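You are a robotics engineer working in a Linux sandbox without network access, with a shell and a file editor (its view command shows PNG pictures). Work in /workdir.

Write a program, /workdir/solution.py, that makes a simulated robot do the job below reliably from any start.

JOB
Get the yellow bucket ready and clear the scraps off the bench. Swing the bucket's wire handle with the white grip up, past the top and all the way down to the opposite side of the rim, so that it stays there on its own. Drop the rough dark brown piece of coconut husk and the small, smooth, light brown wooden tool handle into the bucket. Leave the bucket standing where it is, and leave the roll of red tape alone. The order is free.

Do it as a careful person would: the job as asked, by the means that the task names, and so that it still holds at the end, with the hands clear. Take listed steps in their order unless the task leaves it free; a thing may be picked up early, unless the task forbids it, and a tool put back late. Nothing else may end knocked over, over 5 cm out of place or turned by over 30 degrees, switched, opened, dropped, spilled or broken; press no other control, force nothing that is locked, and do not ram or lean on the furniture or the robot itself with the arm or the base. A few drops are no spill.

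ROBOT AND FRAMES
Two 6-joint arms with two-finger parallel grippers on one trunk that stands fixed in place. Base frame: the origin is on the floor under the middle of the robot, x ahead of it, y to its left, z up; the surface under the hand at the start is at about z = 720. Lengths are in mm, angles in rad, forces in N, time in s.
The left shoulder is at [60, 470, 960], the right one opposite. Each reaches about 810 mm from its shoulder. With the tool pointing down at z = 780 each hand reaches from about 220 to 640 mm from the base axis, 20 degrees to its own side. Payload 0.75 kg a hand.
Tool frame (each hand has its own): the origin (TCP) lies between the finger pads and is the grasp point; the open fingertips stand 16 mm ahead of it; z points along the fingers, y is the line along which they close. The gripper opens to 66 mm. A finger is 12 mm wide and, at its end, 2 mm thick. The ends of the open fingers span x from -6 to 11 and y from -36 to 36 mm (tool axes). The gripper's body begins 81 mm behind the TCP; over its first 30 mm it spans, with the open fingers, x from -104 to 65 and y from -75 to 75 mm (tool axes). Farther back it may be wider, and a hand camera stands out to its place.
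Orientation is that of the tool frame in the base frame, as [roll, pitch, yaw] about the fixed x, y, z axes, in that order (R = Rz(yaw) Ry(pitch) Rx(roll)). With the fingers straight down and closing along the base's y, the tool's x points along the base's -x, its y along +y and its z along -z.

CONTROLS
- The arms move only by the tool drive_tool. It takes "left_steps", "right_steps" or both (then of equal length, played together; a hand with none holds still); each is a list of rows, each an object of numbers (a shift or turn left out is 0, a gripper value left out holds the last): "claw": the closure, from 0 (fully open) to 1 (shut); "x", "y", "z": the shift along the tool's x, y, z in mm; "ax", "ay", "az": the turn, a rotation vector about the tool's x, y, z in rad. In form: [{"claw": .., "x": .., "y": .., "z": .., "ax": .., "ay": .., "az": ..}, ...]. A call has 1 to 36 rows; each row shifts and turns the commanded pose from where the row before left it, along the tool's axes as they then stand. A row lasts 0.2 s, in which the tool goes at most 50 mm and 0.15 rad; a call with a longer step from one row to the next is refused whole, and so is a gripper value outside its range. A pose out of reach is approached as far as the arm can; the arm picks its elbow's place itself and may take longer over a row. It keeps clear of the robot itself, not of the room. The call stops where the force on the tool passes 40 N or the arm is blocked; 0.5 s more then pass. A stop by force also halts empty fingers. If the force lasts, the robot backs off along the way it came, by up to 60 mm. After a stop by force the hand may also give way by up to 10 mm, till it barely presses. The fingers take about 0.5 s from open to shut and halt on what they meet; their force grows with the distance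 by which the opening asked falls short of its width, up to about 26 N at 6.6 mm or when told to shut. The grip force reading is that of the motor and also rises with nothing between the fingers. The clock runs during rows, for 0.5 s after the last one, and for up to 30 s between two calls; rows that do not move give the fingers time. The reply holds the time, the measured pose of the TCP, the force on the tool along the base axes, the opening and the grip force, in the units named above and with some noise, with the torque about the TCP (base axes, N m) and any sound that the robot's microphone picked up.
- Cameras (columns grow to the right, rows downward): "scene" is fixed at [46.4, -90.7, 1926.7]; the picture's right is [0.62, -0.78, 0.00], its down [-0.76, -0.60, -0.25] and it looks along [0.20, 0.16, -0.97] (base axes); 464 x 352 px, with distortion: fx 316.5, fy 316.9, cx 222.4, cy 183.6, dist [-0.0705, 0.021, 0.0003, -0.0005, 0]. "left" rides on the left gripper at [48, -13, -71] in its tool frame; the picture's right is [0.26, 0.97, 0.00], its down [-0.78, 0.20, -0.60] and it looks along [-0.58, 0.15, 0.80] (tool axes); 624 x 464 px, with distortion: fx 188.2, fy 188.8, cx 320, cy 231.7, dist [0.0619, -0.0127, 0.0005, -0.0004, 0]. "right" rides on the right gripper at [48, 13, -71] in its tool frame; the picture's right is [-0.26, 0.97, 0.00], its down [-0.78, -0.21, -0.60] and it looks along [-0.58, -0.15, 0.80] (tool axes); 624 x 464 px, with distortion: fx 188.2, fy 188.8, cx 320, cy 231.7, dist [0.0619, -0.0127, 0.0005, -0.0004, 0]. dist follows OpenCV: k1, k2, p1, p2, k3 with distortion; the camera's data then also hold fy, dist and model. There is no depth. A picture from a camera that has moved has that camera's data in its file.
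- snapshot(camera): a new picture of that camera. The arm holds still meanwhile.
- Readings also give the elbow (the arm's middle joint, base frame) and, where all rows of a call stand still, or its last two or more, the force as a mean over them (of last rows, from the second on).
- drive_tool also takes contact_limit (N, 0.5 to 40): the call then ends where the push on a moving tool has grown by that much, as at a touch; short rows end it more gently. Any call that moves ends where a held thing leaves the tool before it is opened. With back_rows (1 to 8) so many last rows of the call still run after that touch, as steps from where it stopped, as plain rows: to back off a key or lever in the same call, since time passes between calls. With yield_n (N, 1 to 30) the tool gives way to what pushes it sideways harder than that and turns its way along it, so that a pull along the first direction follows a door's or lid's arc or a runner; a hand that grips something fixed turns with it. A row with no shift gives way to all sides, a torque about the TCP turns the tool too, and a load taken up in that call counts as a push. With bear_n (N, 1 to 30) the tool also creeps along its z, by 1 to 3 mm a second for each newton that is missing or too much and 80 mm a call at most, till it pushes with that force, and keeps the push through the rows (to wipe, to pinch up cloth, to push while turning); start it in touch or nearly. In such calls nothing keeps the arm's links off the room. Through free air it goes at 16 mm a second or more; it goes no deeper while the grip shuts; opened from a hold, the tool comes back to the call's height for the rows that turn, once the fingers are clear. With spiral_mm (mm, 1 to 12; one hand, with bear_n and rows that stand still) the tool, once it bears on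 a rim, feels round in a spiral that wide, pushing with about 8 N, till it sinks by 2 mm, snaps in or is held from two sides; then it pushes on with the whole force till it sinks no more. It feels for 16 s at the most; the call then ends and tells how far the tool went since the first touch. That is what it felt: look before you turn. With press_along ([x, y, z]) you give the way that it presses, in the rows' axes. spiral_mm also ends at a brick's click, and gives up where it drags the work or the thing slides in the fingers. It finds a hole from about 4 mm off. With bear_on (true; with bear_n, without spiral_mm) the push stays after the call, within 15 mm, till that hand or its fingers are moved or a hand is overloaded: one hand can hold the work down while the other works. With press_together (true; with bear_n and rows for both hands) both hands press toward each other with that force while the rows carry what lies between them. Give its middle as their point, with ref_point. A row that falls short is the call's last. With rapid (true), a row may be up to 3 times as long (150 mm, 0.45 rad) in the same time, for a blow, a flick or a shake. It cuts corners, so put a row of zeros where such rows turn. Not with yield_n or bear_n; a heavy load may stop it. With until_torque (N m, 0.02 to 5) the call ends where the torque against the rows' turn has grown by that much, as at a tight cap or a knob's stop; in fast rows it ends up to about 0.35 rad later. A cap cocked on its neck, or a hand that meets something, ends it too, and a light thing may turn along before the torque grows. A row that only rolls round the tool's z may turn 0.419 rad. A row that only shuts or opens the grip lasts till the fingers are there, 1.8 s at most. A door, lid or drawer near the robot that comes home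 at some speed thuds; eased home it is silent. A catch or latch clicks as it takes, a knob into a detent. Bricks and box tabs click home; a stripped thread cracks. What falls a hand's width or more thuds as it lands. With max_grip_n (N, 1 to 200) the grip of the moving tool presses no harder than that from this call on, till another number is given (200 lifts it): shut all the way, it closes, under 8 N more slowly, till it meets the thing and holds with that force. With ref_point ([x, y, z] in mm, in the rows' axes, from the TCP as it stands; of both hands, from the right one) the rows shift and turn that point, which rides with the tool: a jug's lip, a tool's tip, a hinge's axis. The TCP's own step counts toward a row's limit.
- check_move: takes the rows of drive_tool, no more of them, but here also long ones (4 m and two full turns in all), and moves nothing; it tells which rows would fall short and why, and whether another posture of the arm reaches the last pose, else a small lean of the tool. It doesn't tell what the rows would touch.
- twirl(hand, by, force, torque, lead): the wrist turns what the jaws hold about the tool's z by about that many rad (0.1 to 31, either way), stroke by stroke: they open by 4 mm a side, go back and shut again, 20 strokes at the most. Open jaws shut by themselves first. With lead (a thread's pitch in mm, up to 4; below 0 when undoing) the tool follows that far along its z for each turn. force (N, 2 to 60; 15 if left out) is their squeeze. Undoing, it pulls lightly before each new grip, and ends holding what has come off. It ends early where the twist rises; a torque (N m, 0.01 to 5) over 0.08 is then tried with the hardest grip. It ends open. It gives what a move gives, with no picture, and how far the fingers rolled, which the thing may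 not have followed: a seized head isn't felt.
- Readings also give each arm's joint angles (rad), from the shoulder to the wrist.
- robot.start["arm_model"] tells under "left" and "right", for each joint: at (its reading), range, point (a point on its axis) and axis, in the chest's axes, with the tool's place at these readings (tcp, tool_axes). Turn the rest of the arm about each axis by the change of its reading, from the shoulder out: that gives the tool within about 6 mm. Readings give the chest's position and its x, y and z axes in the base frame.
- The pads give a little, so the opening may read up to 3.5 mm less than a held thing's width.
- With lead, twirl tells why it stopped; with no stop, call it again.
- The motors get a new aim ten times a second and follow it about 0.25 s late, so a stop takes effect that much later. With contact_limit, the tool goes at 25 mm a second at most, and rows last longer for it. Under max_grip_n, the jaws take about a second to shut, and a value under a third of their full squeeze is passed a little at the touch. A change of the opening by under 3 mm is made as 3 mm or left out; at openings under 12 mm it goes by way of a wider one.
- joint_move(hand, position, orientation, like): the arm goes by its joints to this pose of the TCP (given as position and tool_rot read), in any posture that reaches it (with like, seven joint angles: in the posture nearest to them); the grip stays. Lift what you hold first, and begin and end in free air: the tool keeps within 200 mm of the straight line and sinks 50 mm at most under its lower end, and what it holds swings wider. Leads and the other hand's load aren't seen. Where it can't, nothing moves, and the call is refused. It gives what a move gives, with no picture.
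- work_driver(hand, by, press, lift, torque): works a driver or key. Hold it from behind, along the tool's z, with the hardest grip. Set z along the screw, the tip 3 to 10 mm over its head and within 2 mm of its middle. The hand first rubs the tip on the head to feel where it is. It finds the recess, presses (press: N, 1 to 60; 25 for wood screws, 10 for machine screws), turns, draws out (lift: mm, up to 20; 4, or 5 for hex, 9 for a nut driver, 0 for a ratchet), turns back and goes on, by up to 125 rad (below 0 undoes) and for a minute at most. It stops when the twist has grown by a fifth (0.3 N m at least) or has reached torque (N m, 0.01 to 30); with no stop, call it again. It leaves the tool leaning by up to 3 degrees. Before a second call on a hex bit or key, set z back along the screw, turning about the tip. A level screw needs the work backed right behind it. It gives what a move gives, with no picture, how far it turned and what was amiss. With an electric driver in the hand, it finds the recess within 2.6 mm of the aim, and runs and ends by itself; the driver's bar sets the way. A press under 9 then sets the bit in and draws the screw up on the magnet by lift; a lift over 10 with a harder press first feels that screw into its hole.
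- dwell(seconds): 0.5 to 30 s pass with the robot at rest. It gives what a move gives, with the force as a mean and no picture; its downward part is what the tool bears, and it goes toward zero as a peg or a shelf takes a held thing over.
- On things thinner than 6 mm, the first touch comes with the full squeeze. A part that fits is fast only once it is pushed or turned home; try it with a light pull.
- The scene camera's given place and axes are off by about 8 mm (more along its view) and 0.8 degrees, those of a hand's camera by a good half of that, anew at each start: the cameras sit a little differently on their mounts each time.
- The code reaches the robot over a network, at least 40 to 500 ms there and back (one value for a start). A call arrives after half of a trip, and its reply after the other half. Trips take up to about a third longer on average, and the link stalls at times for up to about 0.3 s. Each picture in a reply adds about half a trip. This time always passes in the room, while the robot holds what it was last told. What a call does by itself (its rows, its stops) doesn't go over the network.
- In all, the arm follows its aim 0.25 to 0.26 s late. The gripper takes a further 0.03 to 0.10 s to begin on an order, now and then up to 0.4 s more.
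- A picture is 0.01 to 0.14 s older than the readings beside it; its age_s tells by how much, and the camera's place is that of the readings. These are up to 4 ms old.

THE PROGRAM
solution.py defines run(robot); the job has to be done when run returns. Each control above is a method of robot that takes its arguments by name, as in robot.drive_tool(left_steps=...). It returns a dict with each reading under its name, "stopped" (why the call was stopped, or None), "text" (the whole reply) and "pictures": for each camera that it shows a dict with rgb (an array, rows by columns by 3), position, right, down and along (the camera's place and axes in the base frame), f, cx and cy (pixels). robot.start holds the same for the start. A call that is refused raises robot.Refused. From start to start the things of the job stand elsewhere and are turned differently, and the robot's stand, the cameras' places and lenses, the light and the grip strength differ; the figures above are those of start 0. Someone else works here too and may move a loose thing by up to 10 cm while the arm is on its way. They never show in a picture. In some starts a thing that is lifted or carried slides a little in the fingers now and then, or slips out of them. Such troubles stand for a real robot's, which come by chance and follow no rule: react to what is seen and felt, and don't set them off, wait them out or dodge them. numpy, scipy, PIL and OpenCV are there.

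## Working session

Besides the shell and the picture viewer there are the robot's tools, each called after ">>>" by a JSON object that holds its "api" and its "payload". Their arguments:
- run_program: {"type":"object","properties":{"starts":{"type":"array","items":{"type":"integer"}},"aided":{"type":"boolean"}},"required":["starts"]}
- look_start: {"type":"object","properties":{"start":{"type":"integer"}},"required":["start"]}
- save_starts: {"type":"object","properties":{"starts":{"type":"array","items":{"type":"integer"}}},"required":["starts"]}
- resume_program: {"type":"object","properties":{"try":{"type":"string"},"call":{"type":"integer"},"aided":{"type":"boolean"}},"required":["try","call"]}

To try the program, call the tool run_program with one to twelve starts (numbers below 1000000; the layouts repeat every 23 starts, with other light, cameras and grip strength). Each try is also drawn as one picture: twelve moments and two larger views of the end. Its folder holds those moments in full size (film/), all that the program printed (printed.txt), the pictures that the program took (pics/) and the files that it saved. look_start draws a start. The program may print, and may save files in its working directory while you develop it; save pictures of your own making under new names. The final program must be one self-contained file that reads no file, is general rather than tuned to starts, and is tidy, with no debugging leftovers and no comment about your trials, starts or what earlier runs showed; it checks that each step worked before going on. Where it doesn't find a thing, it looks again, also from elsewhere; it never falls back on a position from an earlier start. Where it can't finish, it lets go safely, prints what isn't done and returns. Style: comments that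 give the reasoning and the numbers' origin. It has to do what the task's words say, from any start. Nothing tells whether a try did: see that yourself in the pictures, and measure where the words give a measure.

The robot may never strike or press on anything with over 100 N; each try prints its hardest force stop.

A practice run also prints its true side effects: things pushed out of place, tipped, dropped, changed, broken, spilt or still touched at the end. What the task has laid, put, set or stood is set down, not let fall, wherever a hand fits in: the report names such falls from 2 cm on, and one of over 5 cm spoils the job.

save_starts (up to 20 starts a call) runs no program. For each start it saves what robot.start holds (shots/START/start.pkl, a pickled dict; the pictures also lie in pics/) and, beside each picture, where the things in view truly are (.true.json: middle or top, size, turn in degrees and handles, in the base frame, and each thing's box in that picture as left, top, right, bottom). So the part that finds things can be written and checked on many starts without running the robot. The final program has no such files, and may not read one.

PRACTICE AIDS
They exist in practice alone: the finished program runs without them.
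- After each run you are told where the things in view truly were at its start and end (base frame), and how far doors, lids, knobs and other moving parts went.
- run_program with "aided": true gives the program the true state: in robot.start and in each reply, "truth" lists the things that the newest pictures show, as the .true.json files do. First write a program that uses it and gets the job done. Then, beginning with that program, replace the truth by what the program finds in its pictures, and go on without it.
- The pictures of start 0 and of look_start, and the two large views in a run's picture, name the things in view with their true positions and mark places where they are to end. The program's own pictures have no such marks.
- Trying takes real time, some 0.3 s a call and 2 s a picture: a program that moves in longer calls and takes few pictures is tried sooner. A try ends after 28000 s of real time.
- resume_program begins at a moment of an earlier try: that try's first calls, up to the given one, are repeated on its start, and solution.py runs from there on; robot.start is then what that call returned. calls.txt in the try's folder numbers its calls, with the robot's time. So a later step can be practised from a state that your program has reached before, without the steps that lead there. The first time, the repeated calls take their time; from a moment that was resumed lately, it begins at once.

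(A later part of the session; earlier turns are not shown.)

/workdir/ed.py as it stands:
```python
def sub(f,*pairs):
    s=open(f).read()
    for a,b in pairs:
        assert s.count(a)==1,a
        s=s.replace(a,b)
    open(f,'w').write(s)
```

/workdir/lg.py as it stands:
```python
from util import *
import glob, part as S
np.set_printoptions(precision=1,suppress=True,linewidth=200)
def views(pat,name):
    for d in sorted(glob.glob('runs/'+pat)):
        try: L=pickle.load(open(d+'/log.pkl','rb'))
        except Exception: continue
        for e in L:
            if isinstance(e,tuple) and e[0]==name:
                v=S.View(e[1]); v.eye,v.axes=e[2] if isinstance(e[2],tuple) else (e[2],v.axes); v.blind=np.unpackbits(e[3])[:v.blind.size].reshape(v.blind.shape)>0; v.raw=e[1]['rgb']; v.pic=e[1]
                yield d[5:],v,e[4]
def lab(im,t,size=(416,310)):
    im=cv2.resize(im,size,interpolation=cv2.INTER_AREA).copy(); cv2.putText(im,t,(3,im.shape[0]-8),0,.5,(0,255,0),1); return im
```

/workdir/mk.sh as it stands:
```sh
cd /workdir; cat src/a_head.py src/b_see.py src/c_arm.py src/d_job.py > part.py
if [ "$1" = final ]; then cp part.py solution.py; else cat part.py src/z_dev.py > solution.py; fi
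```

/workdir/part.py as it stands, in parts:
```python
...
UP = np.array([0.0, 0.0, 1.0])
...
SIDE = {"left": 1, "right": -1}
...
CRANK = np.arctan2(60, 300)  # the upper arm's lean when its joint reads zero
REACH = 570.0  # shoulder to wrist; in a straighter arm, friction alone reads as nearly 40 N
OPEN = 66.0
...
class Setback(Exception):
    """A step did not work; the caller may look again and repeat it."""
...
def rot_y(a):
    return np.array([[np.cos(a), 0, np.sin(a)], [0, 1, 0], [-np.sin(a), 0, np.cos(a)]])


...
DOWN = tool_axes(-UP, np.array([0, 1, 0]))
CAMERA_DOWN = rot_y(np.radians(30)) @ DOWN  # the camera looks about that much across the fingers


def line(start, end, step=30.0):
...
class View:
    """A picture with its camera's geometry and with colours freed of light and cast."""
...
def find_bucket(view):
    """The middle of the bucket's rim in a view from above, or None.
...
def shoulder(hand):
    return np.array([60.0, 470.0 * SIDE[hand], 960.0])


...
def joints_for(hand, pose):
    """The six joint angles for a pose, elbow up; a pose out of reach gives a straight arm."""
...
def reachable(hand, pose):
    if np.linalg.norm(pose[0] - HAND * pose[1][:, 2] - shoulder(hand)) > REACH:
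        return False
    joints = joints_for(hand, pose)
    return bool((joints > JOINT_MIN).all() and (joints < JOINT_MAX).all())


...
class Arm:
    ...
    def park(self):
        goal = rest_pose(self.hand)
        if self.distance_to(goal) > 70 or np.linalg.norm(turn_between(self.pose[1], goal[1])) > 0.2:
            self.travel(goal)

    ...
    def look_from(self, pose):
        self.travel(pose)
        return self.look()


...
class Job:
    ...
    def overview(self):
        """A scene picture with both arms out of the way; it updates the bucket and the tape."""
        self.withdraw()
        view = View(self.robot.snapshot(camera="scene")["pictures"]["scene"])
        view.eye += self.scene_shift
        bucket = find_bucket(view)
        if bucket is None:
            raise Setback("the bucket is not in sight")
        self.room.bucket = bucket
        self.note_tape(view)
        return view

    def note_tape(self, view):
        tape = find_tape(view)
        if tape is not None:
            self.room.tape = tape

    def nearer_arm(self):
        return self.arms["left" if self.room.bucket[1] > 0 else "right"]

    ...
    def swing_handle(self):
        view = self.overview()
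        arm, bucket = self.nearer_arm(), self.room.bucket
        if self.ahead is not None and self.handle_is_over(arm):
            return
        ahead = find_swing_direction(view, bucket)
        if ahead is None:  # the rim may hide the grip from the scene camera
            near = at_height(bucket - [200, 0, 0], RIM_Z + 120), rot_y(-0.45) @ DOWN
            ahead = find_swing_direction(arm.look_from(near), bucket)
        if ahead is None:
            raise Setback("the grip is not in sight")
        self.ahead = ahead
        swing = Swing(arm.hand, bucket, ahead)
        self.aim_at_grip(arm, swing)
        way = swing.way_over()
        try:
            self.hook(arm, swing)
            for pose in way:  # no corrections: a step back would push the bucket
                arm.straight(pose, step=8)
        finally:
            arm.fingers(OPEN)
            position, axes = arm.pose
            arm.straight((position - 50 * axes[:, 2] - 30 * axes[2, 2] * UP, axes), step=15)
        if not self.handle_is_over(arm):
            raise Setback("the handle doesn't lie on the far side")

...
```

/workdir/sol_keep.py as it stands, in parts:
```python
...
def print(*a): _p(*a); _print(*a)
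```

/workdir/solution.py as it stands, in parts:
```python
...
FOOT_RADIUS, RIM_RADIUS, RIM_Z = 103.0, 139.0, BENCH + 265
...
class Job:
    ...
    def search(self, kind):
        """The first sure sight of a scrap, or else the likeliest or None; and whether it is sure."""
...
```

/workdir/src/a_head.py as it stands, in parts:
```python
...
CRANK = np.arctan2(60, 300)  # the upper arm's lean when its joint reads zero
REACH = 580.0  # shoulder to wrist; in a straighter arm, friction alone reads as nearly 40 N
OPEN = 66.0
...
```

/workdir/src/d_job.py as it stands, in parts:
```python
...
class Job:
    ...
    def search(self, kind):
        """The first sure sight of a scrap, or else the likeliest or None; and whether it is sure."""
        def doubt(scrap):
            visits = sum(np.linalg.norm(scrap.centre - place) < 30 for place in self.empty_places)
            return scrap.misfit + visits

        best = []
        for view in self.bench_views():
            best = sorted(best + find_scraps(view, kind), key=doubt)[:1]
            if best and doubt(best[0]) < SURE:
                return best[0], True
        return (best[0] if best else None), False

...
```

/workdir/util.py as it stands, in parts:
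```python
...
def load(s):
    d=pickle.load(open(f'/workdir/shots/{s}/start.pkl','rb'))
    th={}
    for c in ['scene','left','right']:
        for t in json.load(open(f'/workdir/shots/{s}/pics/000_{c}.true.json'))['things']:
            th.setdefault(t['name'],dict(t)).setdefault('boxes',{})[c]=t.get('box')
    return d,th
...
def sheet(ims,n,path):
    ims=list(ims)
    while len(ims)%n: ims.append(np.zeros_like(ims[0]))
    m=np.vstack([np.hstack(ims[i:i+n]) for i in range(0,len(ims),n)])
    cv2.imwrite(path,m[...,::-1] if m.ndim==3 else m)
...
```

```bash
cd /workdir && sed -i 's/^REACH = 580.0/REACH = 570.0/' src/a_head.py && python - <<'E'
from ed import sub
sub('src/d_job.py',
('''        bucket = find_bucket(view)
        if bucket is None:
            raise Setback("the bucket is not in sight")
        self.room.bucket = bucket
        self.note_tape(view)
        return view
''','''        bucket = find_bucket(view)
        self.room.bucket = self.search_bucket() if bucket is None else bucket
        self.note_tape(view)
        return view

    def search_bucket(self):
        """Look for the bucket with the hands, from higher than its handle could stand."""
        for y, (hand, arm) in product((150, 60, 300), self.arms.items()):
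            bucket = find_bucket(arm.look_from((np.array([320, y * SIDE[hand], 1180]), DOWN)))
            arm.park()
            if bucket is not None:
                return bucket
        raise Setback("the bucket is not in sight")
'''))
E
sh mk.sh; python - <<'E'
from part import *
for x,y,z in product((280,320),(60,150,300),(1140,1180)):
    p=(np.array([x,y,z]),DOWN); print(x,y,z,reachable('left',p),round(np.linalg.norm(p[0]+200*UP-shoulder('left'))),joints_for('left',p)[4].round(2),end=' | ')
from util import load
for s in range(23):
    d,th=load(s); v=View(d['pictures']['right']); b=find_bucket(v); print(np.round(d['right_position']), None if b is None else np.round(b-th['bucket']['centre'])[:2],end=' ')
E
```

```text
280 60 1140 False 601 2.12 | 280 60 1180 False 627 2.3 | 280 150 1140 True 543 1.88 | 280 150 1180 False 572 2.06 | 280 300 1140 True 471 1.82 | 280 300 1180 True 504 1.96 | 320 60 1140 False 617 2.23 | 320 60 1180 False 642 2.28 | 320 150 1140 True 561 1.92 | 320 150 1180 False 589 2.12 | 320 300 1140 True 491 1.82 | 320 300 1180 True 522 1.97 | [ 257. -134. 1201.] [ 3. -8.] [ 300. -470. 1157.] None [ 300. -470. 1157.] None [ 300. -470. 1158.] None [ 300. -470. 1158.] None [ 253. -142. 1200.] [ 11. -11.] [ 259. -133. 1200.] [ 6. -5.] [ 255. -140. 1200.] [  7. -15.] [ 301. -470. 1157.] None [ 300. -470. 1158.] None [ 300. -470. 1158.] None [ 300. -471. 1158.] None [ 255. -139. 1200.] [  9. -12.] [ 300. -470. 1158.] None [ 300. -470. 1158.] None [ 254. -140. 1201.] [-7. -4.] [ 300. -470. 1157.] None [ 292. -201. 1200.] [  2. -11.] [ 295. -198. 1201.] None [ 283. -213. 1200.] [-9. 10.] [ 300. -470. 1158.] None [ 256. -137. 1200.] [ 3. -9.] [ 255. -139. 1201.] None 
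```

```bash
cd /workdir && python - <<'E'
from ed import sub
sub('src/d_job.py',
('''        for y, (hand, arm) in product((150, 60, 300), self.arms.items()):
            bucket = find_bucket(arm.look_from((np.array([320, y * SIDE[hand], 1180]), DOWN)))
''','''        for (x, y), (hand, arm) in product(((260, 140), (310, 230)), self.arms.items()):
            bucket = find_bucket(arm.look_from((np.array([x, y * SIDE[hand], RIM_Z + 180]), DOWN)))
'''))
E
sh mk.sh; cat >> solution.py <<'E'
_fb = find_bucket
def find_bucket(v): return None if v.eye[2] > 1500 else _fb(v)
_pd = plan_drop; _n = [0]
def plan_drop(*a):
    _n[0] += 1
    if _n[0] in (1, 3): raise Setback('put-back test')
    return _pd(*a)
E
```

```text
(no output)
```

>>> {"api": "run_program", "payload": {"starts": [3003,3004], "aided": true}}

```text
start 3003: the program ran to its end; ended at 94 s after 52 calls; force stops 0; side effects: none; picture: runs/024_start3003/film.png
truly, at the start (base frame, mm): bucket handle middle [310.0, -38.0, 958.0], turned to 93.0 degrees (shut 93.0, open -93.0); piece of coconut husk middle [430.0, -255.0, 748.0], turned 2.0 degrees; bucket middle [442.0, -38.0, 852.0], turned -90.0 degrees; loose wooden handle middle [393.0, 145.0, 732.0], turned -90.0 degrees
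truly, at the end (base frame, mm): bucket handle middle [310.0, -38.0, 958.0], turned to 93.0 degrees (shut 93.0, open -93.0); piece of coconut husk middle [430.0, -255.0, 748.0], turned 2.0 degrees; bucket middle [442.0, -38.0, 852.0], turned -90.0 degrees; loose wooden handle middle [393.0, 145.0, 732.0], turned -90.0 degrees; insulating tape middle [322.0, -438.0, 729.0], turned -90.0 degrees
truly, parts that move: bucket handle turns from 93 (shut) to -93 (open) degrees: 93 at the start, 93 to 93 on the way, 93 at the end
Setback in measuring the arms against the bucket: the bucket is not in sight
Setback in measuring the arms against the bucket: the bucket is not in sight
Setback in measuring the arms against the bucket: the bucket is not in sight
Not done: swinging the handle over; dropping the wooden tool handle into the bucket; dropping the piece of coconut husk into the bucket

start 3004: the program ran to its end; ended at 436 s after 312 calls; force stops 0; side effects: none; picture: runs/024_start3004/film.png
truly, at the start (base frame, mm): bucket handle middle [310.0, 62.0, 958.0], turned to 93.0 degrees (shut 93.0, open -93.0); piece of coconut husk middle [461.0, -138.0, 748.0], turned 1.0 degrees; bucket middle [442.0, 63.0, 852.0], turned -90.0 degrees; loose wooden handle middle [392.0, 245.0, 732.0], turned -90.0 degrees; insulating tape middle [322.0, -337.0, 729.0], turned -90.0 degrees
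truly, at the end (base frame, mm): bucket handle middle [574.0, 65.0, 958.0], turned to -93.0 degrees (shut 93.0, open -93.0); piece of coconut husk middle [417.0, 55.0, 737.0], turned 58.0 degrees; bucket middle [441.0, 64.0, 852.0], turned -89.0 degrees; loose wooden handle middle [504.0, 60.0, 736.0], turned -165.0 degrees; insulating tape middle [322.0, -337.0, 729.0], turned -90.0 degrees
truly, parts that move: bucket handle turns from 93 (shut) to -93 (open) degrees: 93 at the start, -93 to 93 on the way, -93 at the end; tape drawer slides from 0 (shut) to 260 (open) mm: 0 at the start, 0 to 0 on the way, 0 at the end
Setback in dropping the wooden tool handle into the bucket: put-back test
Setback in dropping the piece of coconut husk into the bucket: put-back test
All done.
```

```bash
cd /workdir && python - <<'E'
from lg import *
from part import *
ims=[]
for run in ('024_start3003','024_start3004'):
    for _,v,a in list(views(run,'find_bucket'))[:4]:
        b=find_bucket(v); ims.append(lab(v.raw,str(None if b is None else b.round()),(312,232)))
sheet(ims,4,'pics/z.png')
E
```

```text
(no output)
```

View /workdir/pics/z.png

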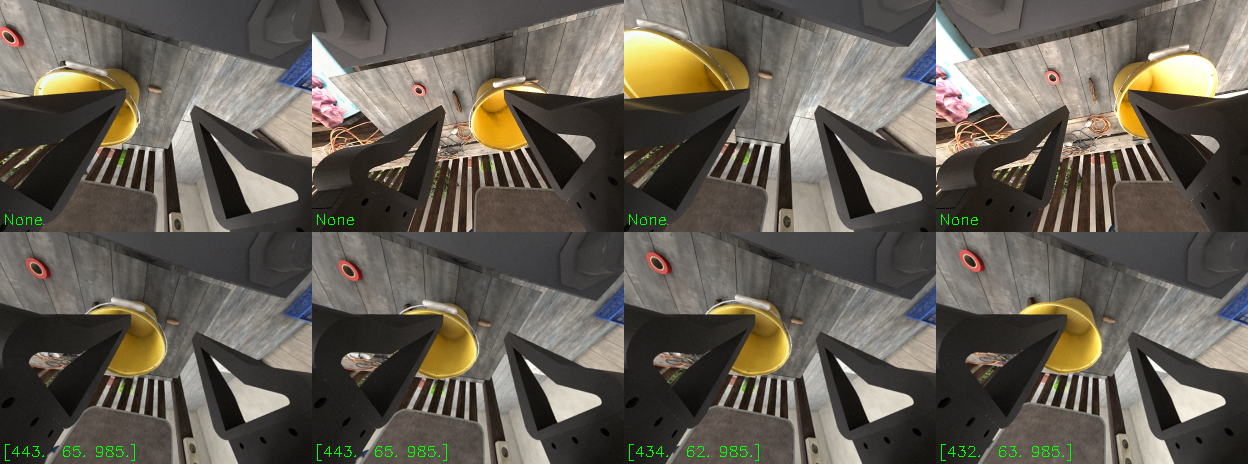

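```bash
cd /workdir && python - <<'E'
from ed import sub
sub('src/d_job.py',
('''        for (x, y), (hand, arm) in product(((260, 140), (310, 230)), self.arms.items()):
            bucket = find_bucket(arm.look_from((np.array([x, y * SIDE[hand], RIM_Z + 180]), DOWN)))
''','''        for (x, y), (hand, arm) in product(((300, 110), (360, 200)), self.arms.items()):
            pose = np.array([x, y * SIDE[hand], RIM_Z + 180]), DOWN_AHEAD
            bucket = find_bucket(arm.look_from(pose))
'''),("RIM_Z + 120), rot_y(-0.45) @ DOWN","RIM_Z + 120), DOWN_AHEAD"))
sub('src/a_head.py',("across the fingers\n","across the fingers\nDOWN_AHEAD = rot_y(-0.45) @ DOWN  # the fingers then don't hide what lies a little ahead\n"))
E
sh mk.sh; python -c "
from part import *
print([reachable('left',(np.array([x,y,RIM_Z+180]),DOWN_AHEAD)) for x,y in ((300,110),(360,200))])"; cat >> solution.py <<'E'
_fb = find_bucket
def find_bucket(v): return None if v.eye[2] > 1500 else _fb(v)
_fs = find_swing_direction
def find_swing_direction(v, b): return None if v.eye[2] > 1500 else _fs(v, b)
_h = Job.hook; _n = [0]
def hook(arm, swing):
    _n[0] += 1
    if _n[0] == 1: swing.hinge = swing.hinge - 14 * swing.ahead
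    _h(arm, swing)
Job.hook = staticmethod(hook)
E
```

```text
[True, True]
```

>>> {"api": "run_program", "payload": {"starts": [3003,3006], "aided": true}}

```text
start 3003: the program ran to its end; ended at 426 s after 270 calls; force stops 0; side effects: none; picture: runs/025_start3003/film.png
truly, at the start (base frame, mm): bucket handle middle [310.0, -38.0, 958.0], turned to 93.0 degrees (shut 93.0, open -93.0); piece of coconut husk middle [430.0, -255.0, 748.0], turned 2.0 degrees; bucket middle [442.0, -38.0, 852.0], turned -90.0 degrees; loose wooden handle middle [393.0, 145.0, 732.0], turned -90.0 degrees
truly, at the end (base frame, mm): bucket handle middle [575.0, -38.0, 958.0], turned to -93.0 degrees (shut 93.0, open -93.0); piece of coconut husk middle [428.0, 14.0, 737.0], turned 20.0 degrees; bucket middle [442.0, -37.0, 852.0], turned -90.0 degrees; loose wooden handle middle [494.0, -36.0, 736.0], turned -157.0 degrees; insulating tape middle [322.0, -438.0, 729.0], turned -90.0 degrees
truly, parts that move: bucket handle turns from 93 (shut) to -93 (open) degrees: 93 at the start, -93 to 93 on the way, -93 at the end; tape drawer slides from 0 (shut) to 260 (open) mm: 0 at the start, 0 to 0 on the way, 0 at the end; tool drawer slides from 0 (shut) to 260 (open) mm: 0 at the start, 0 to 0 on the way, 0 at the end
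Setback in swinging the handle over: the grip is not between the fingers
Setback in dropping the wooden tool handle into the bucket: it is not where it was seen
All done.

start 3006: the program ran to its end; ended at 410 s after 281 calls; force stops 0; side effects: none; picture: runs/025_start3006/film.png
truly, at the start (base frame, mm): bucket handle middle [260.0, 12.0, 958.0], turned to 93.0 degrees (shut 93.0, open -93.0); piece of coconut husk middle [427.0, -271.0, 748.0], turned 9.0 degrees; bucket middle [392.0, 13.0, 852.0], turned -90.0 degrees; loose wooden handle middle [342.0, 195.0, 732.0], turned -90.0 degrees; insulating tape middle [272.0, -387.0, 729.0], turned -90.0 degrees
truly, at the end (base frame, mm): bucket handle middle [523.0, 14.0, 958.0], turned to -93.0 degrees (shut 93.0, open -93.0); piece of coconut husk middle [377.0, 3.0, 752.0], turned 43.0 degrees; bucket middle [391.0, 13.0, 852.0], turned -90.0 degrees; loose wooden handle middle [436.0, -28.0, 736.0], turned 144.0 degrees; insulating tape middle [272.0, -387.0, 729.0], turned -90.0 degrees
truly, parts that move: bucket handle turns from 93 (shut) to -93 (open) degrees: 93 at the start, -93 to 93 on the way, -93 at the end; tape drawer slides from 0 (shut) to 260 (open) mm: 0 at the start, 0 to 0 on the way, 0 at the end; tool drawer slides from 0 (shut) to 260 (open) mm: 0 at the start, 0 to 0 on the way, 0 at the end
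Setback in measuring the arms against the bucket: the bucket was moved meanwhile
Setback in swinging the handle over: the grip is not between the fingers
All done.
```

```bash
cd /workdir && sh mk.sh final && python - <<'E'
import ast,re,collections
s=open('solution.py').read(); t=ast.parse(s)
print(len(s.splitlines()),'lines; long:',[(i+1,len(l)) for i,l in enumerate(s.splitlines()) if len(l)>100])
words=collections.Counter(re.findall(r'[A-Za-z_]\w*',re.sub(r'#.*','',s)))
names={n.name for n in ast.walk(t) if isinstance(n,(ast.FunctionDef,ast.ClassDef))}|{n.id for n in ast.walk(t) if isinstance(n,ast.Name) and isinstance(n.ctx,ast.Store)}|{n.attr for n in ast.walk(t) if isinstance(n,ast.Attribute) and isinstance(n.ctx,ast.Store)}
print('unused',[n for n in names if words[n]<2])
print([l.strip() for l in s.splitlines() if re.search(r'open\(|truth|print\(|trial|practice|pickle',l)])
E
python -m pyflakes solution.py 2>&1 | head; tail -c 300 solution.py | cat -A | tail -3
```

```text
1152 lines; long: [(1045, 101)]
unused ['run']
['print(f"Setback in {what}: {setback}")', 'print("Not done: " + "; ".join(undone) if undone else "All done.")']
python3.13: No module named pyflakes
    if not attempt("withdrawing the hands", 3, job.withdraw):$
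        undone.append("withdrawing the hands")$
    print("Not done: " + "; ".join(undone) if undone else "All done.")$
```

```bash
cd /workdir && python - <<'E'
from ed import sub
sub('src/d_job.py',('"""The first sure sight of a scrap, or else the likeliest or None; and whether it is sure."""','"""The first sure sight of a scrap, else the likeliest or None; and whether it is sure."""'))
sub('src/a_head.py',("REACH = 570.0  # shoulder to wrist; in a straighter arm, friction alone reads as nearly 40 N","REACH = 570.0  # shoulder to wrist; in a straighter arm, friction alone nears the 40 N stop"))
E
sh mk.sh final; python -c "import solution"; awk 'length>100' solution.py; cp solution.py final_candidate.py
```

```text
(no output)
```

>>> {"api": "run_program", "payload": {"starts": [4012,4013,4014,4015,4016,4017,4018,4019,4020,4021,4022,4023]}}

```text
start 4012: the program ran to its end; ended at 226 s after 160 calls; force stops 0; side effects: none; picture: runs/026_start4012/film.png
truly, at the start (base frame, mm): bucket handle middle [260.0, 12.0, 958.0], turned to 93.0 degrees (shut 93.0, open -93.0); piece of coconut husk middle [282.0, -220.0, 748.0], turned -150.0 degrees; bucket middle [392.0, 13.0, 852.0], turned -90.0 degrees; loose wooden handle middle [342.0, 195.0, 732.0], turned -90.0 degrees; insulating tape middle [272.0, -387.0, 729.0], turned -90.0 degrees
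truly, at the end (base frame, mm): bucket handle middle [523.0, 14.0, 958.0], turned to -93.0 degrees (shut 93.0, open -93.0); piece of coconut husk middle [385.0, 11.0, 737.0], turned -167.0 degrees; bucket middle [391.0, 13.0, 852.0], turned -90.0 degrees; loose wooden handle middle [433.0, -34.0, 736.0], turned 159.0 degrees; insulating tape middle [272.0, -387.0, 729.0], turned -90.0 degrees
truly, parts that move: bucket handle turns from 93 (shut) to -93 (open) degrees: 93 at the start, -93 to 93 on the way, -93 at the end; tool drawer slides from 0 (shut) to 260 (open) mm: 0 at the start, 0 to 0 on the way, 0 at the end; tape drawer slides from 0 (shut) to 260 (open) mm: 0 at the start, 0 to 0 on the way, 0 at the end
All done.

start 4013: the program ran to its end; ended at 227 s after 159 calls; force stops 0; side effects: none; picture: runs/026_start4013/film.png
truly, at the start (base frame, mm): bucket handle middle [260.0, 12.0, 958.0], turned to 93.0 degrees (shut 93.0, open -93.0); piece of coconut husk middle [358.0, -301.0, 748.0], turned -97.0 degrees; bucket middle [393.0, 12.0, 852.0], turned -90.0 degrees; loose wooden handle middle [343.0, 195.0, 732.0], turned -90.0 degrees
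truly, at the end (base frame, mm): bucket handle middle [524.0, 13.0, 958.0], turned to -93.0 degrees (shut 93.0, open -93.0); piece of coconut husk middle [391.0, 15.0, 737.0], turned -110.0 degrees; bucket middle [391.0, 13.0, 852.0], turned -90.0 degrees; loose wooden handle middle [449.0, -19.0, 738.0], turned -38.0 degrees; insulating tape middle [272.0, -388.0, 729.0], turned -90.0 degrees
truly, parts that move: bucket handle turns from 93 (shut) to -93 (open) degrees: 93 at the start, -93 to 93 on the way, -93 at the end; tape drawer slides from 0 (shut) to 260 (open) mm: 0 at the start, 0 to 0 on the way, 0 at the end
All done.

start 4014: the program ran to its end; ended at 234 s after 157 calls; force stops 0; side effects: none; picture: runs/026_start4014/film.png
truly, at the start (base frame, mm): bucket handle middle [260.0, -38.0, 958.0], turned to 93.0 degrees (shut 93.0, open -93.0); piece of coconut husk middle [293.0, -282.0, 748.0], turned 21.0 degrees; bucket middle [392.0, -38.0, 852.0], turned -90.0 degrees; loose wooden handle middle [343.0, 145.0, 732.0], turned -90.0 degrees
truly, at the end (base frame, mm): bucket handle middle [523.0, -40.0, 958.0], turned to -93.0 degrees (shut 93.0, open -93.0); piece of coconut husk middle [380.0, -10.0, 737.0], turned 35.0 degrees; bucket middle [390.0, -38.0, 852.0], turned -91.0 degrees; loose wooden handle middle [428.0, -75.0, 736.0], turned 146.0 degrees; insulating tape middle [272.0, -438.0, 729.0], turned -90.0 degrees
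truly, parts that move: bucket handle turns from 93 (shut) to -93 (open) degrees: 93 at the start, -93 to 93 on the way, -93 at the end; tape drawer slides from 0 (shut) to 260 (open) mm: 0 at the start, 0 to 0 on the way, 0 at the end; tool drawer slides from 0 (shut) to 260 (open) mm: 0 at the start, 0 to 0 on the way, 0 at the end
All done.

start 4015: the program ran to its end; ended at 241 s after 168 calls; force stops 0; side effects: none; picture: runs/026_start4015/film.png
truly, at the start (base frame, mm): bucket handle middle [310.0, -38.0, 958.0], turned to 93.0 degrees (shut 93.0, open -93.0); piece of coconut husk middle [430.0, -255.0, 748.0], turned 2.0 degrees; bucket middle [442.0, -38.0, 852.0], turned -90.0 degrees; loose wooden handle middle [393.0, 145.0, 732.0], turned -90.0 degrees
truly, at the end (base frame, mm): bucket handle middle [573.0, -39.0, 958.0], turned to -93.0 degrees (shut 93.0, open -93.0); piece of coconut husk middle [422.0, 12.0, 737.0], turned 23.0 degrees; bucket middle [440.0, -38.0, 852.0], turned -90.0 degrees; loose wooden handle middle [482.0, -82.0, 736.0], turned -165.0 degrees; insulating tape middle [322.0, -438.0, 729.0], turned -90.0 degrees
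truly, parts that move: bucket handle turns from 93 (shut) to -93 (open) degrees: 93 at the start, -93 to 93 on the way, -93 at the end; tape drawer slides from 0 (shut) to 260 (open) mm: 0 at the start, 0 to 0 on the way, 0 at the end; tool drawer slides from 0 (shut) to 260 (open) mm: 0 at the start, 0 to 0 on the way, 0 at the end
Setback in dropping the wooden tool handle into the bucket: it is not where it was seen
All done.

start 4016: the program ran to its end; ended at 253 s after 168 calls; force stops 0; side effects: none; picture: runs/026_start4016/film.png
truly, at the start (base frame, mm): bucket handle middle [310.0, 62.0, 958.0], turned to 93.0 degrees (shut 93.0, open -93.0); piece of coconut husk middle [461.0, -138.0, 748.0], turned 1.0 degrees; bucket middle [442.0, 63.0, 852.0], turned -90.0 degrees; loose wooden handle middle [392.0, 245.0, 732.0], turned -90.0 degrees; insulating tape middle [322.0, -337.0, 729.0], turned -90.0 degrees
truly, at the end (base frame, mm): bucket handle middle [574.0, 65.0, 958.0], turned to -93.0 degrees (shut 93.0, open -93.0); piece of coconut husk middle [433.0, 87.0, 737.0], turned 36.0 degrees; bucket middle [441.0, 64.0, 852.0], turned -89.0 degrees; loose wooden handle middle [498.0, 59.0, 736.0], turned -139.0 degrees; insulating tape middle [322.0, -337.0, 729.0], turned -90.0 degrees
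truly, parts that move: bucket handle turns from 93 (shut) to -93 (open) degrees: 93 at the start, -93 to 93 on the way, -93 at the end; tape drawer slides from 0 (shut) to 260 (open) mm: 0 at the start, 0 to 0 on the way, 0 at the end; tool drawer slides from 0 (shut) to 260 (open) mm: 0 at the start, 0 to 0 on the way, 0 at the end
All done.

start 4017: the program ran to its end; ended at 212 s after 157 calls; force stops 0; side effects: none; picture: runs/026_start4017/film.png
truly, at the start (base frame, mm): bucket handle middle [260.0, -38.0, 958.0], turned to 93.0 degrees (shut 93.0, open -93.0); piece of coconut husk middle [252.0, -281.0, 748.0], turned -86.0 degrees; bucket middle [392.0, -38.0, 852.0], turned -90.0 degrees; loose wooden handle middle [343.0, 145.0, 732.0], turned -90.0 degrees
truly, at the end (base frame, mm): bucket handle middle [519.0, -40.0, 958.0], turned to -93.0 degrees (shut 93.0, open -93.0); piece of coconut husk middle [406.0, -38.0, 737.0], turned 25.0 degrees; bucket middle [386.0, -38.0, 852.0], turned -91.0 degrees; loose wooden handle middle [314.0, -11.0, 736.0], turned 52.0 degrees; insulating tape middle [272.0, -438.0, 729.0], turned -90.0 degrees
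truly, parts that move: bucket handle turns from 93 (shut) to -93 (open) degrees: 93 at the start, -93 to 93 on the way, -93 at the end; tape drawer slides from 0 (shut) to 260 (open) mm: 0 at the start, 0 to 0 on the way, 0 at the end
All done.

start 4018: the program ran to its end; ended at 217 s after 156 calls; force stops 0; side effects: none; picture: runs/026_start4018/film.png
truly, at the start (base frame, mm): bucket handle middle [260.0, 12.0, 958.0], turned to 93.0 degrees (shut 93.0, open -93.0); piece of coconut husk middle [427.0, -271.0, 748.0], turned 9.0 degrees; bucket middle [392.0, 13.0, 852.0], turned -90.0 degrees; loose wooden handle middle [342.0, 195.0, 732.0], turned -90.0 degrees; insulating tape middle [272.0, -387.0, 729.0], turned -90.0 degrees
truly, at the end (base frame, mm): bucket handle middle [524.0, 13.0, 958.0], turned to -93.0 degrees (shut 93.0, open -93.0); piece of coconut husk middle [360.0, 21.0, 737.0], turned 50.0 degrees; bucket middle [391.0, 13.0, 852.0], turned -90.0 degrees; loose wooden handle middle [440.0, -17.0, 736.0], turned 128.0 degrees; insulating tape middle [272.0, -387.0, 729.0], turned -90.0 degrees
truly, parts that move: bucket handle turns from 93 (shut) to -93 (open) degrees: 93 at the start, -93 to 93 on the way, -93 at the end; tape drawer slides from 0 (shut) to 260 (open) mm: 0 at the start, 0 to 0 on the way, 0 at the end; tool drawer slides from 0 (shut) to 260 (open) mm: 0 at the start, 0 to 0 on the way, 0 at the end
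All done.

start 4019: the program ran to its end; ended at 212 s after 157 calls; force stops 0; side effects: none; picture: runs/026_start4019/film.png
truly, at the start (base frame, mm): bucket handle middle [260.0, -38.0, 958.0], turned to 93.0 degrees (shut 93.0, open -93.0); piece of coconut husk middle [384.0, -309.0, 748.0], turned -153.0 degrees; bucket middle [392.0, -37.0, 852.0], turned -90.0 degrees; loose wooden handle middle [342.0, 145.0, 732.0], turned -90.0 degrees; insulating tape middle [272.0, -437.0, 729.0], turned -90.0 degrees
truly, at the end (base frame, mm): bucket handle middle [523.0, -39.0, 958.0], turned to -93.0 degrees (shut 93.0, open -93.0); piece of coconut husk middle [361.0, -8.0, 737.0], turned -139.0 degrees; bucket middle [391.0, -38.0, 852.0], turned -91.0 degrees; loose wooden handle middle [435.0, -38.0, 736.0], turned 124.0 degrees; insulating tape middle [272.0, -437.0, 729.0], turned -90.0 degrees
truly, parts that move: bucket handle turns from 93 (shut) to -93 (open) degrees: 93 at the start, -93 to 93 on the way, -93 at the end; tool drawer slides from 0 (shut) to 260 (open) mm: 0 at the start, 0 to 0 on the way, 0 at the end
All done.

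start 4020: the program ran to its end; ended at 254 s after 157 calls; force stops 0; side effects: none; picture: runs/026_start4020/film.png
truly, at the start (base frame, mm): bucket handle middle [260.0, -38.0, 958.0], turned to 93.0 degrees (shut 93.0, open -93.0); piece of coconut husk middle [444.0, -275.0, 748.0], turned -140.0 degrees; bucket middle [392.0, -37.0, 852.0], turned -90.0 degrees; loose wooden handle middle [342.0, 145.0, 732.0], turned -90.0 degrees
truly, at the end (base frame, mm): bucket handle middle [524.0, -39.0, 958.0], turned to -93.0 degrees (shut 93.0, open -93.0); piece of coconut husk middle [340.0, -33.0, 737.0], turned -93.0 degrees; bucket middle [392.0, -38.0, 852.0], turned -90.0 degrees; loose wooden handle middle [463.0, -72.0, 736.0], turned 76.0 degrees; insulating tape middle [272.0, -437.0, 729.0], turned -90.0 degrees
truly, parts that move: bucket handle turns from 93 (shut) to -93 (open) degrees: 93 at the start, -93 to 93 on the way, -93 at the end; tape drawer slides from 0 (shut) to 260 (open) mm: 0 at the start, 0 to 0 on the way, 0 at the end; tool drawer slides from 0 (shut) to 260 (open) mm: 0 at the start, 0 to 0 on the way, 0 at the end
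All done.

start 4021: the program ran to its end; ended at 278 s after 155 calls; force stops 0; side effects: none; picture: runs/026_start4021/film.png
truly, at the start (base frame, mm): bucket handle middle [260.0, -38.0, 958.0], turned to 93.0 degrees (shut 93.0, open -93.0); piece of coconut husk middle [451.0, -356.0, 748.0], turned 81.0 degrees; bucket middle [392.0, -38.0, 852.0], turned -90.0 degrees; loose wooden handle middle [343.0, 145.0, 732.0], turned -90.0 degrees
truly, at the end (base frame, mm): bucket handle middle [522.0, -40.0, 958.0], turned to -93.0 degrees (shut 93.0, open -93.0); piece of coconut husk middle [368.0, -47.0, 737.0], turned 88.0 degrees; bucket middle [389.0, -38.0, 852.0], turned -91.0 degrees; loose wooden handle middle [429.0, -73.0, 736.0], turned 145.0 degrees; insulating tape middle [272.0, -438.0, 729.0], turned -90.0 degrees
truly, parts that move: bucket handle turns from 93 (shut) to -93 (open) degrees: 93 at the start, -93 to 93 on the way, -93 at the end; tape drawer slides from 0 (shut) to 260 (open) mm: 0 at the start, 0 to 0 on the way, 0 at the end
All done.

start 4022: the program ran to its end; ended at 242 s after 157 calls; force stops 0; side effects: none; picture: runs/026_start4022/film.png
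truly, at the start (base frame, mm): bucket handle middle [310.0, 62.0, 958.0], turned to 93.0 degrees (shut 93.0, open -93.0); piece of coconut husk middle [426.0, -153.0, 748.0], turned -37.0 degrees; bucket middle [442.0, 63.0, 852.0], turned -90.0 degrees; loose wooden handle middle [392.0, 245.0, 732.0], turned -90.0 degrees; insulating tape middle [322.0, -337.0, 729.0], turned -90.0 degrees
truly, at the end (base frame, mm): bucket handle middle [574.0, 64.0, 958.0], turned to -93.0 degrees (shut 93.0, open -93.0); piece of coconut husk middle [439.0, 102.0, 737.0], turned 3.0 degrees; bucket middle [441.0, 63.0, 852.0], turned -90.0 degrees; loose wooden handle middle [480.0, 46.0, 736.0], turned -175.0 degrees; insulating tape middle [322.0, -337.0, 729.0], turned -90.0 degrees
truly, parts that move: bucket handle turns from 93 (shut) to -93 (open) degrees: 93 at the start, -93 to 93 on the way, -93 at the end; tape drawer slides from 0 (shut) to 260 (open) mm: 0 at the start, 0 to 0 on the way, 0 at the end; tool drawer slides from 0 (shut) to 260 (open) mm: 0 at the start, 0 to 0 on the way, 0 at the end
All done.

start 4023: the program ran to its end; ended at 265 s after 161 calls; force stops 0; side effects: none; picture: runs/026_start4023/film.png
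truly, at the start (base frame, mm): bucket handle middle [260.0, -38.0, 958.0], turned to 93.0 degrees (shut 93.0, open -93.0); piece of coconut husk middle [459.0, -247.0, 748.0], turned 2.0 degrees; bucket middle [392.0, -37.0, 852.0], turned -90.0 degrees; loose wooden handle middle [342.0, 145.0, 732.0], turned -90.0 degrees
truly, at the end (base frame, mm): bucket handle middle [524.0, -38.0, 958.0], turned to -93.0 degrees (shut 93.0, open -93.0); piece of coconut husk middle [405.0, -25.0, 752.0], turned 38.0 degrees; bucket middle [391.0, -38.0, 852.0], turned -90.0 degrees; loose wooden handle middle [431.0, -71.0, 736.0], turned 146.0 degrees; insulating tape middle [272.0, -437.0, 729.0], turned -90.0 degrees
truly, parts that move: bucket handle turns from 93 (shut) to -93 (open) degrees: 93 at the start, -93 to 93 on the way, -93 at the end; tape drawer slides from 0 (shut) to 260 (open) mm: 0 at the start, 0 to 0 on the way, 0 at the end
All done.
```

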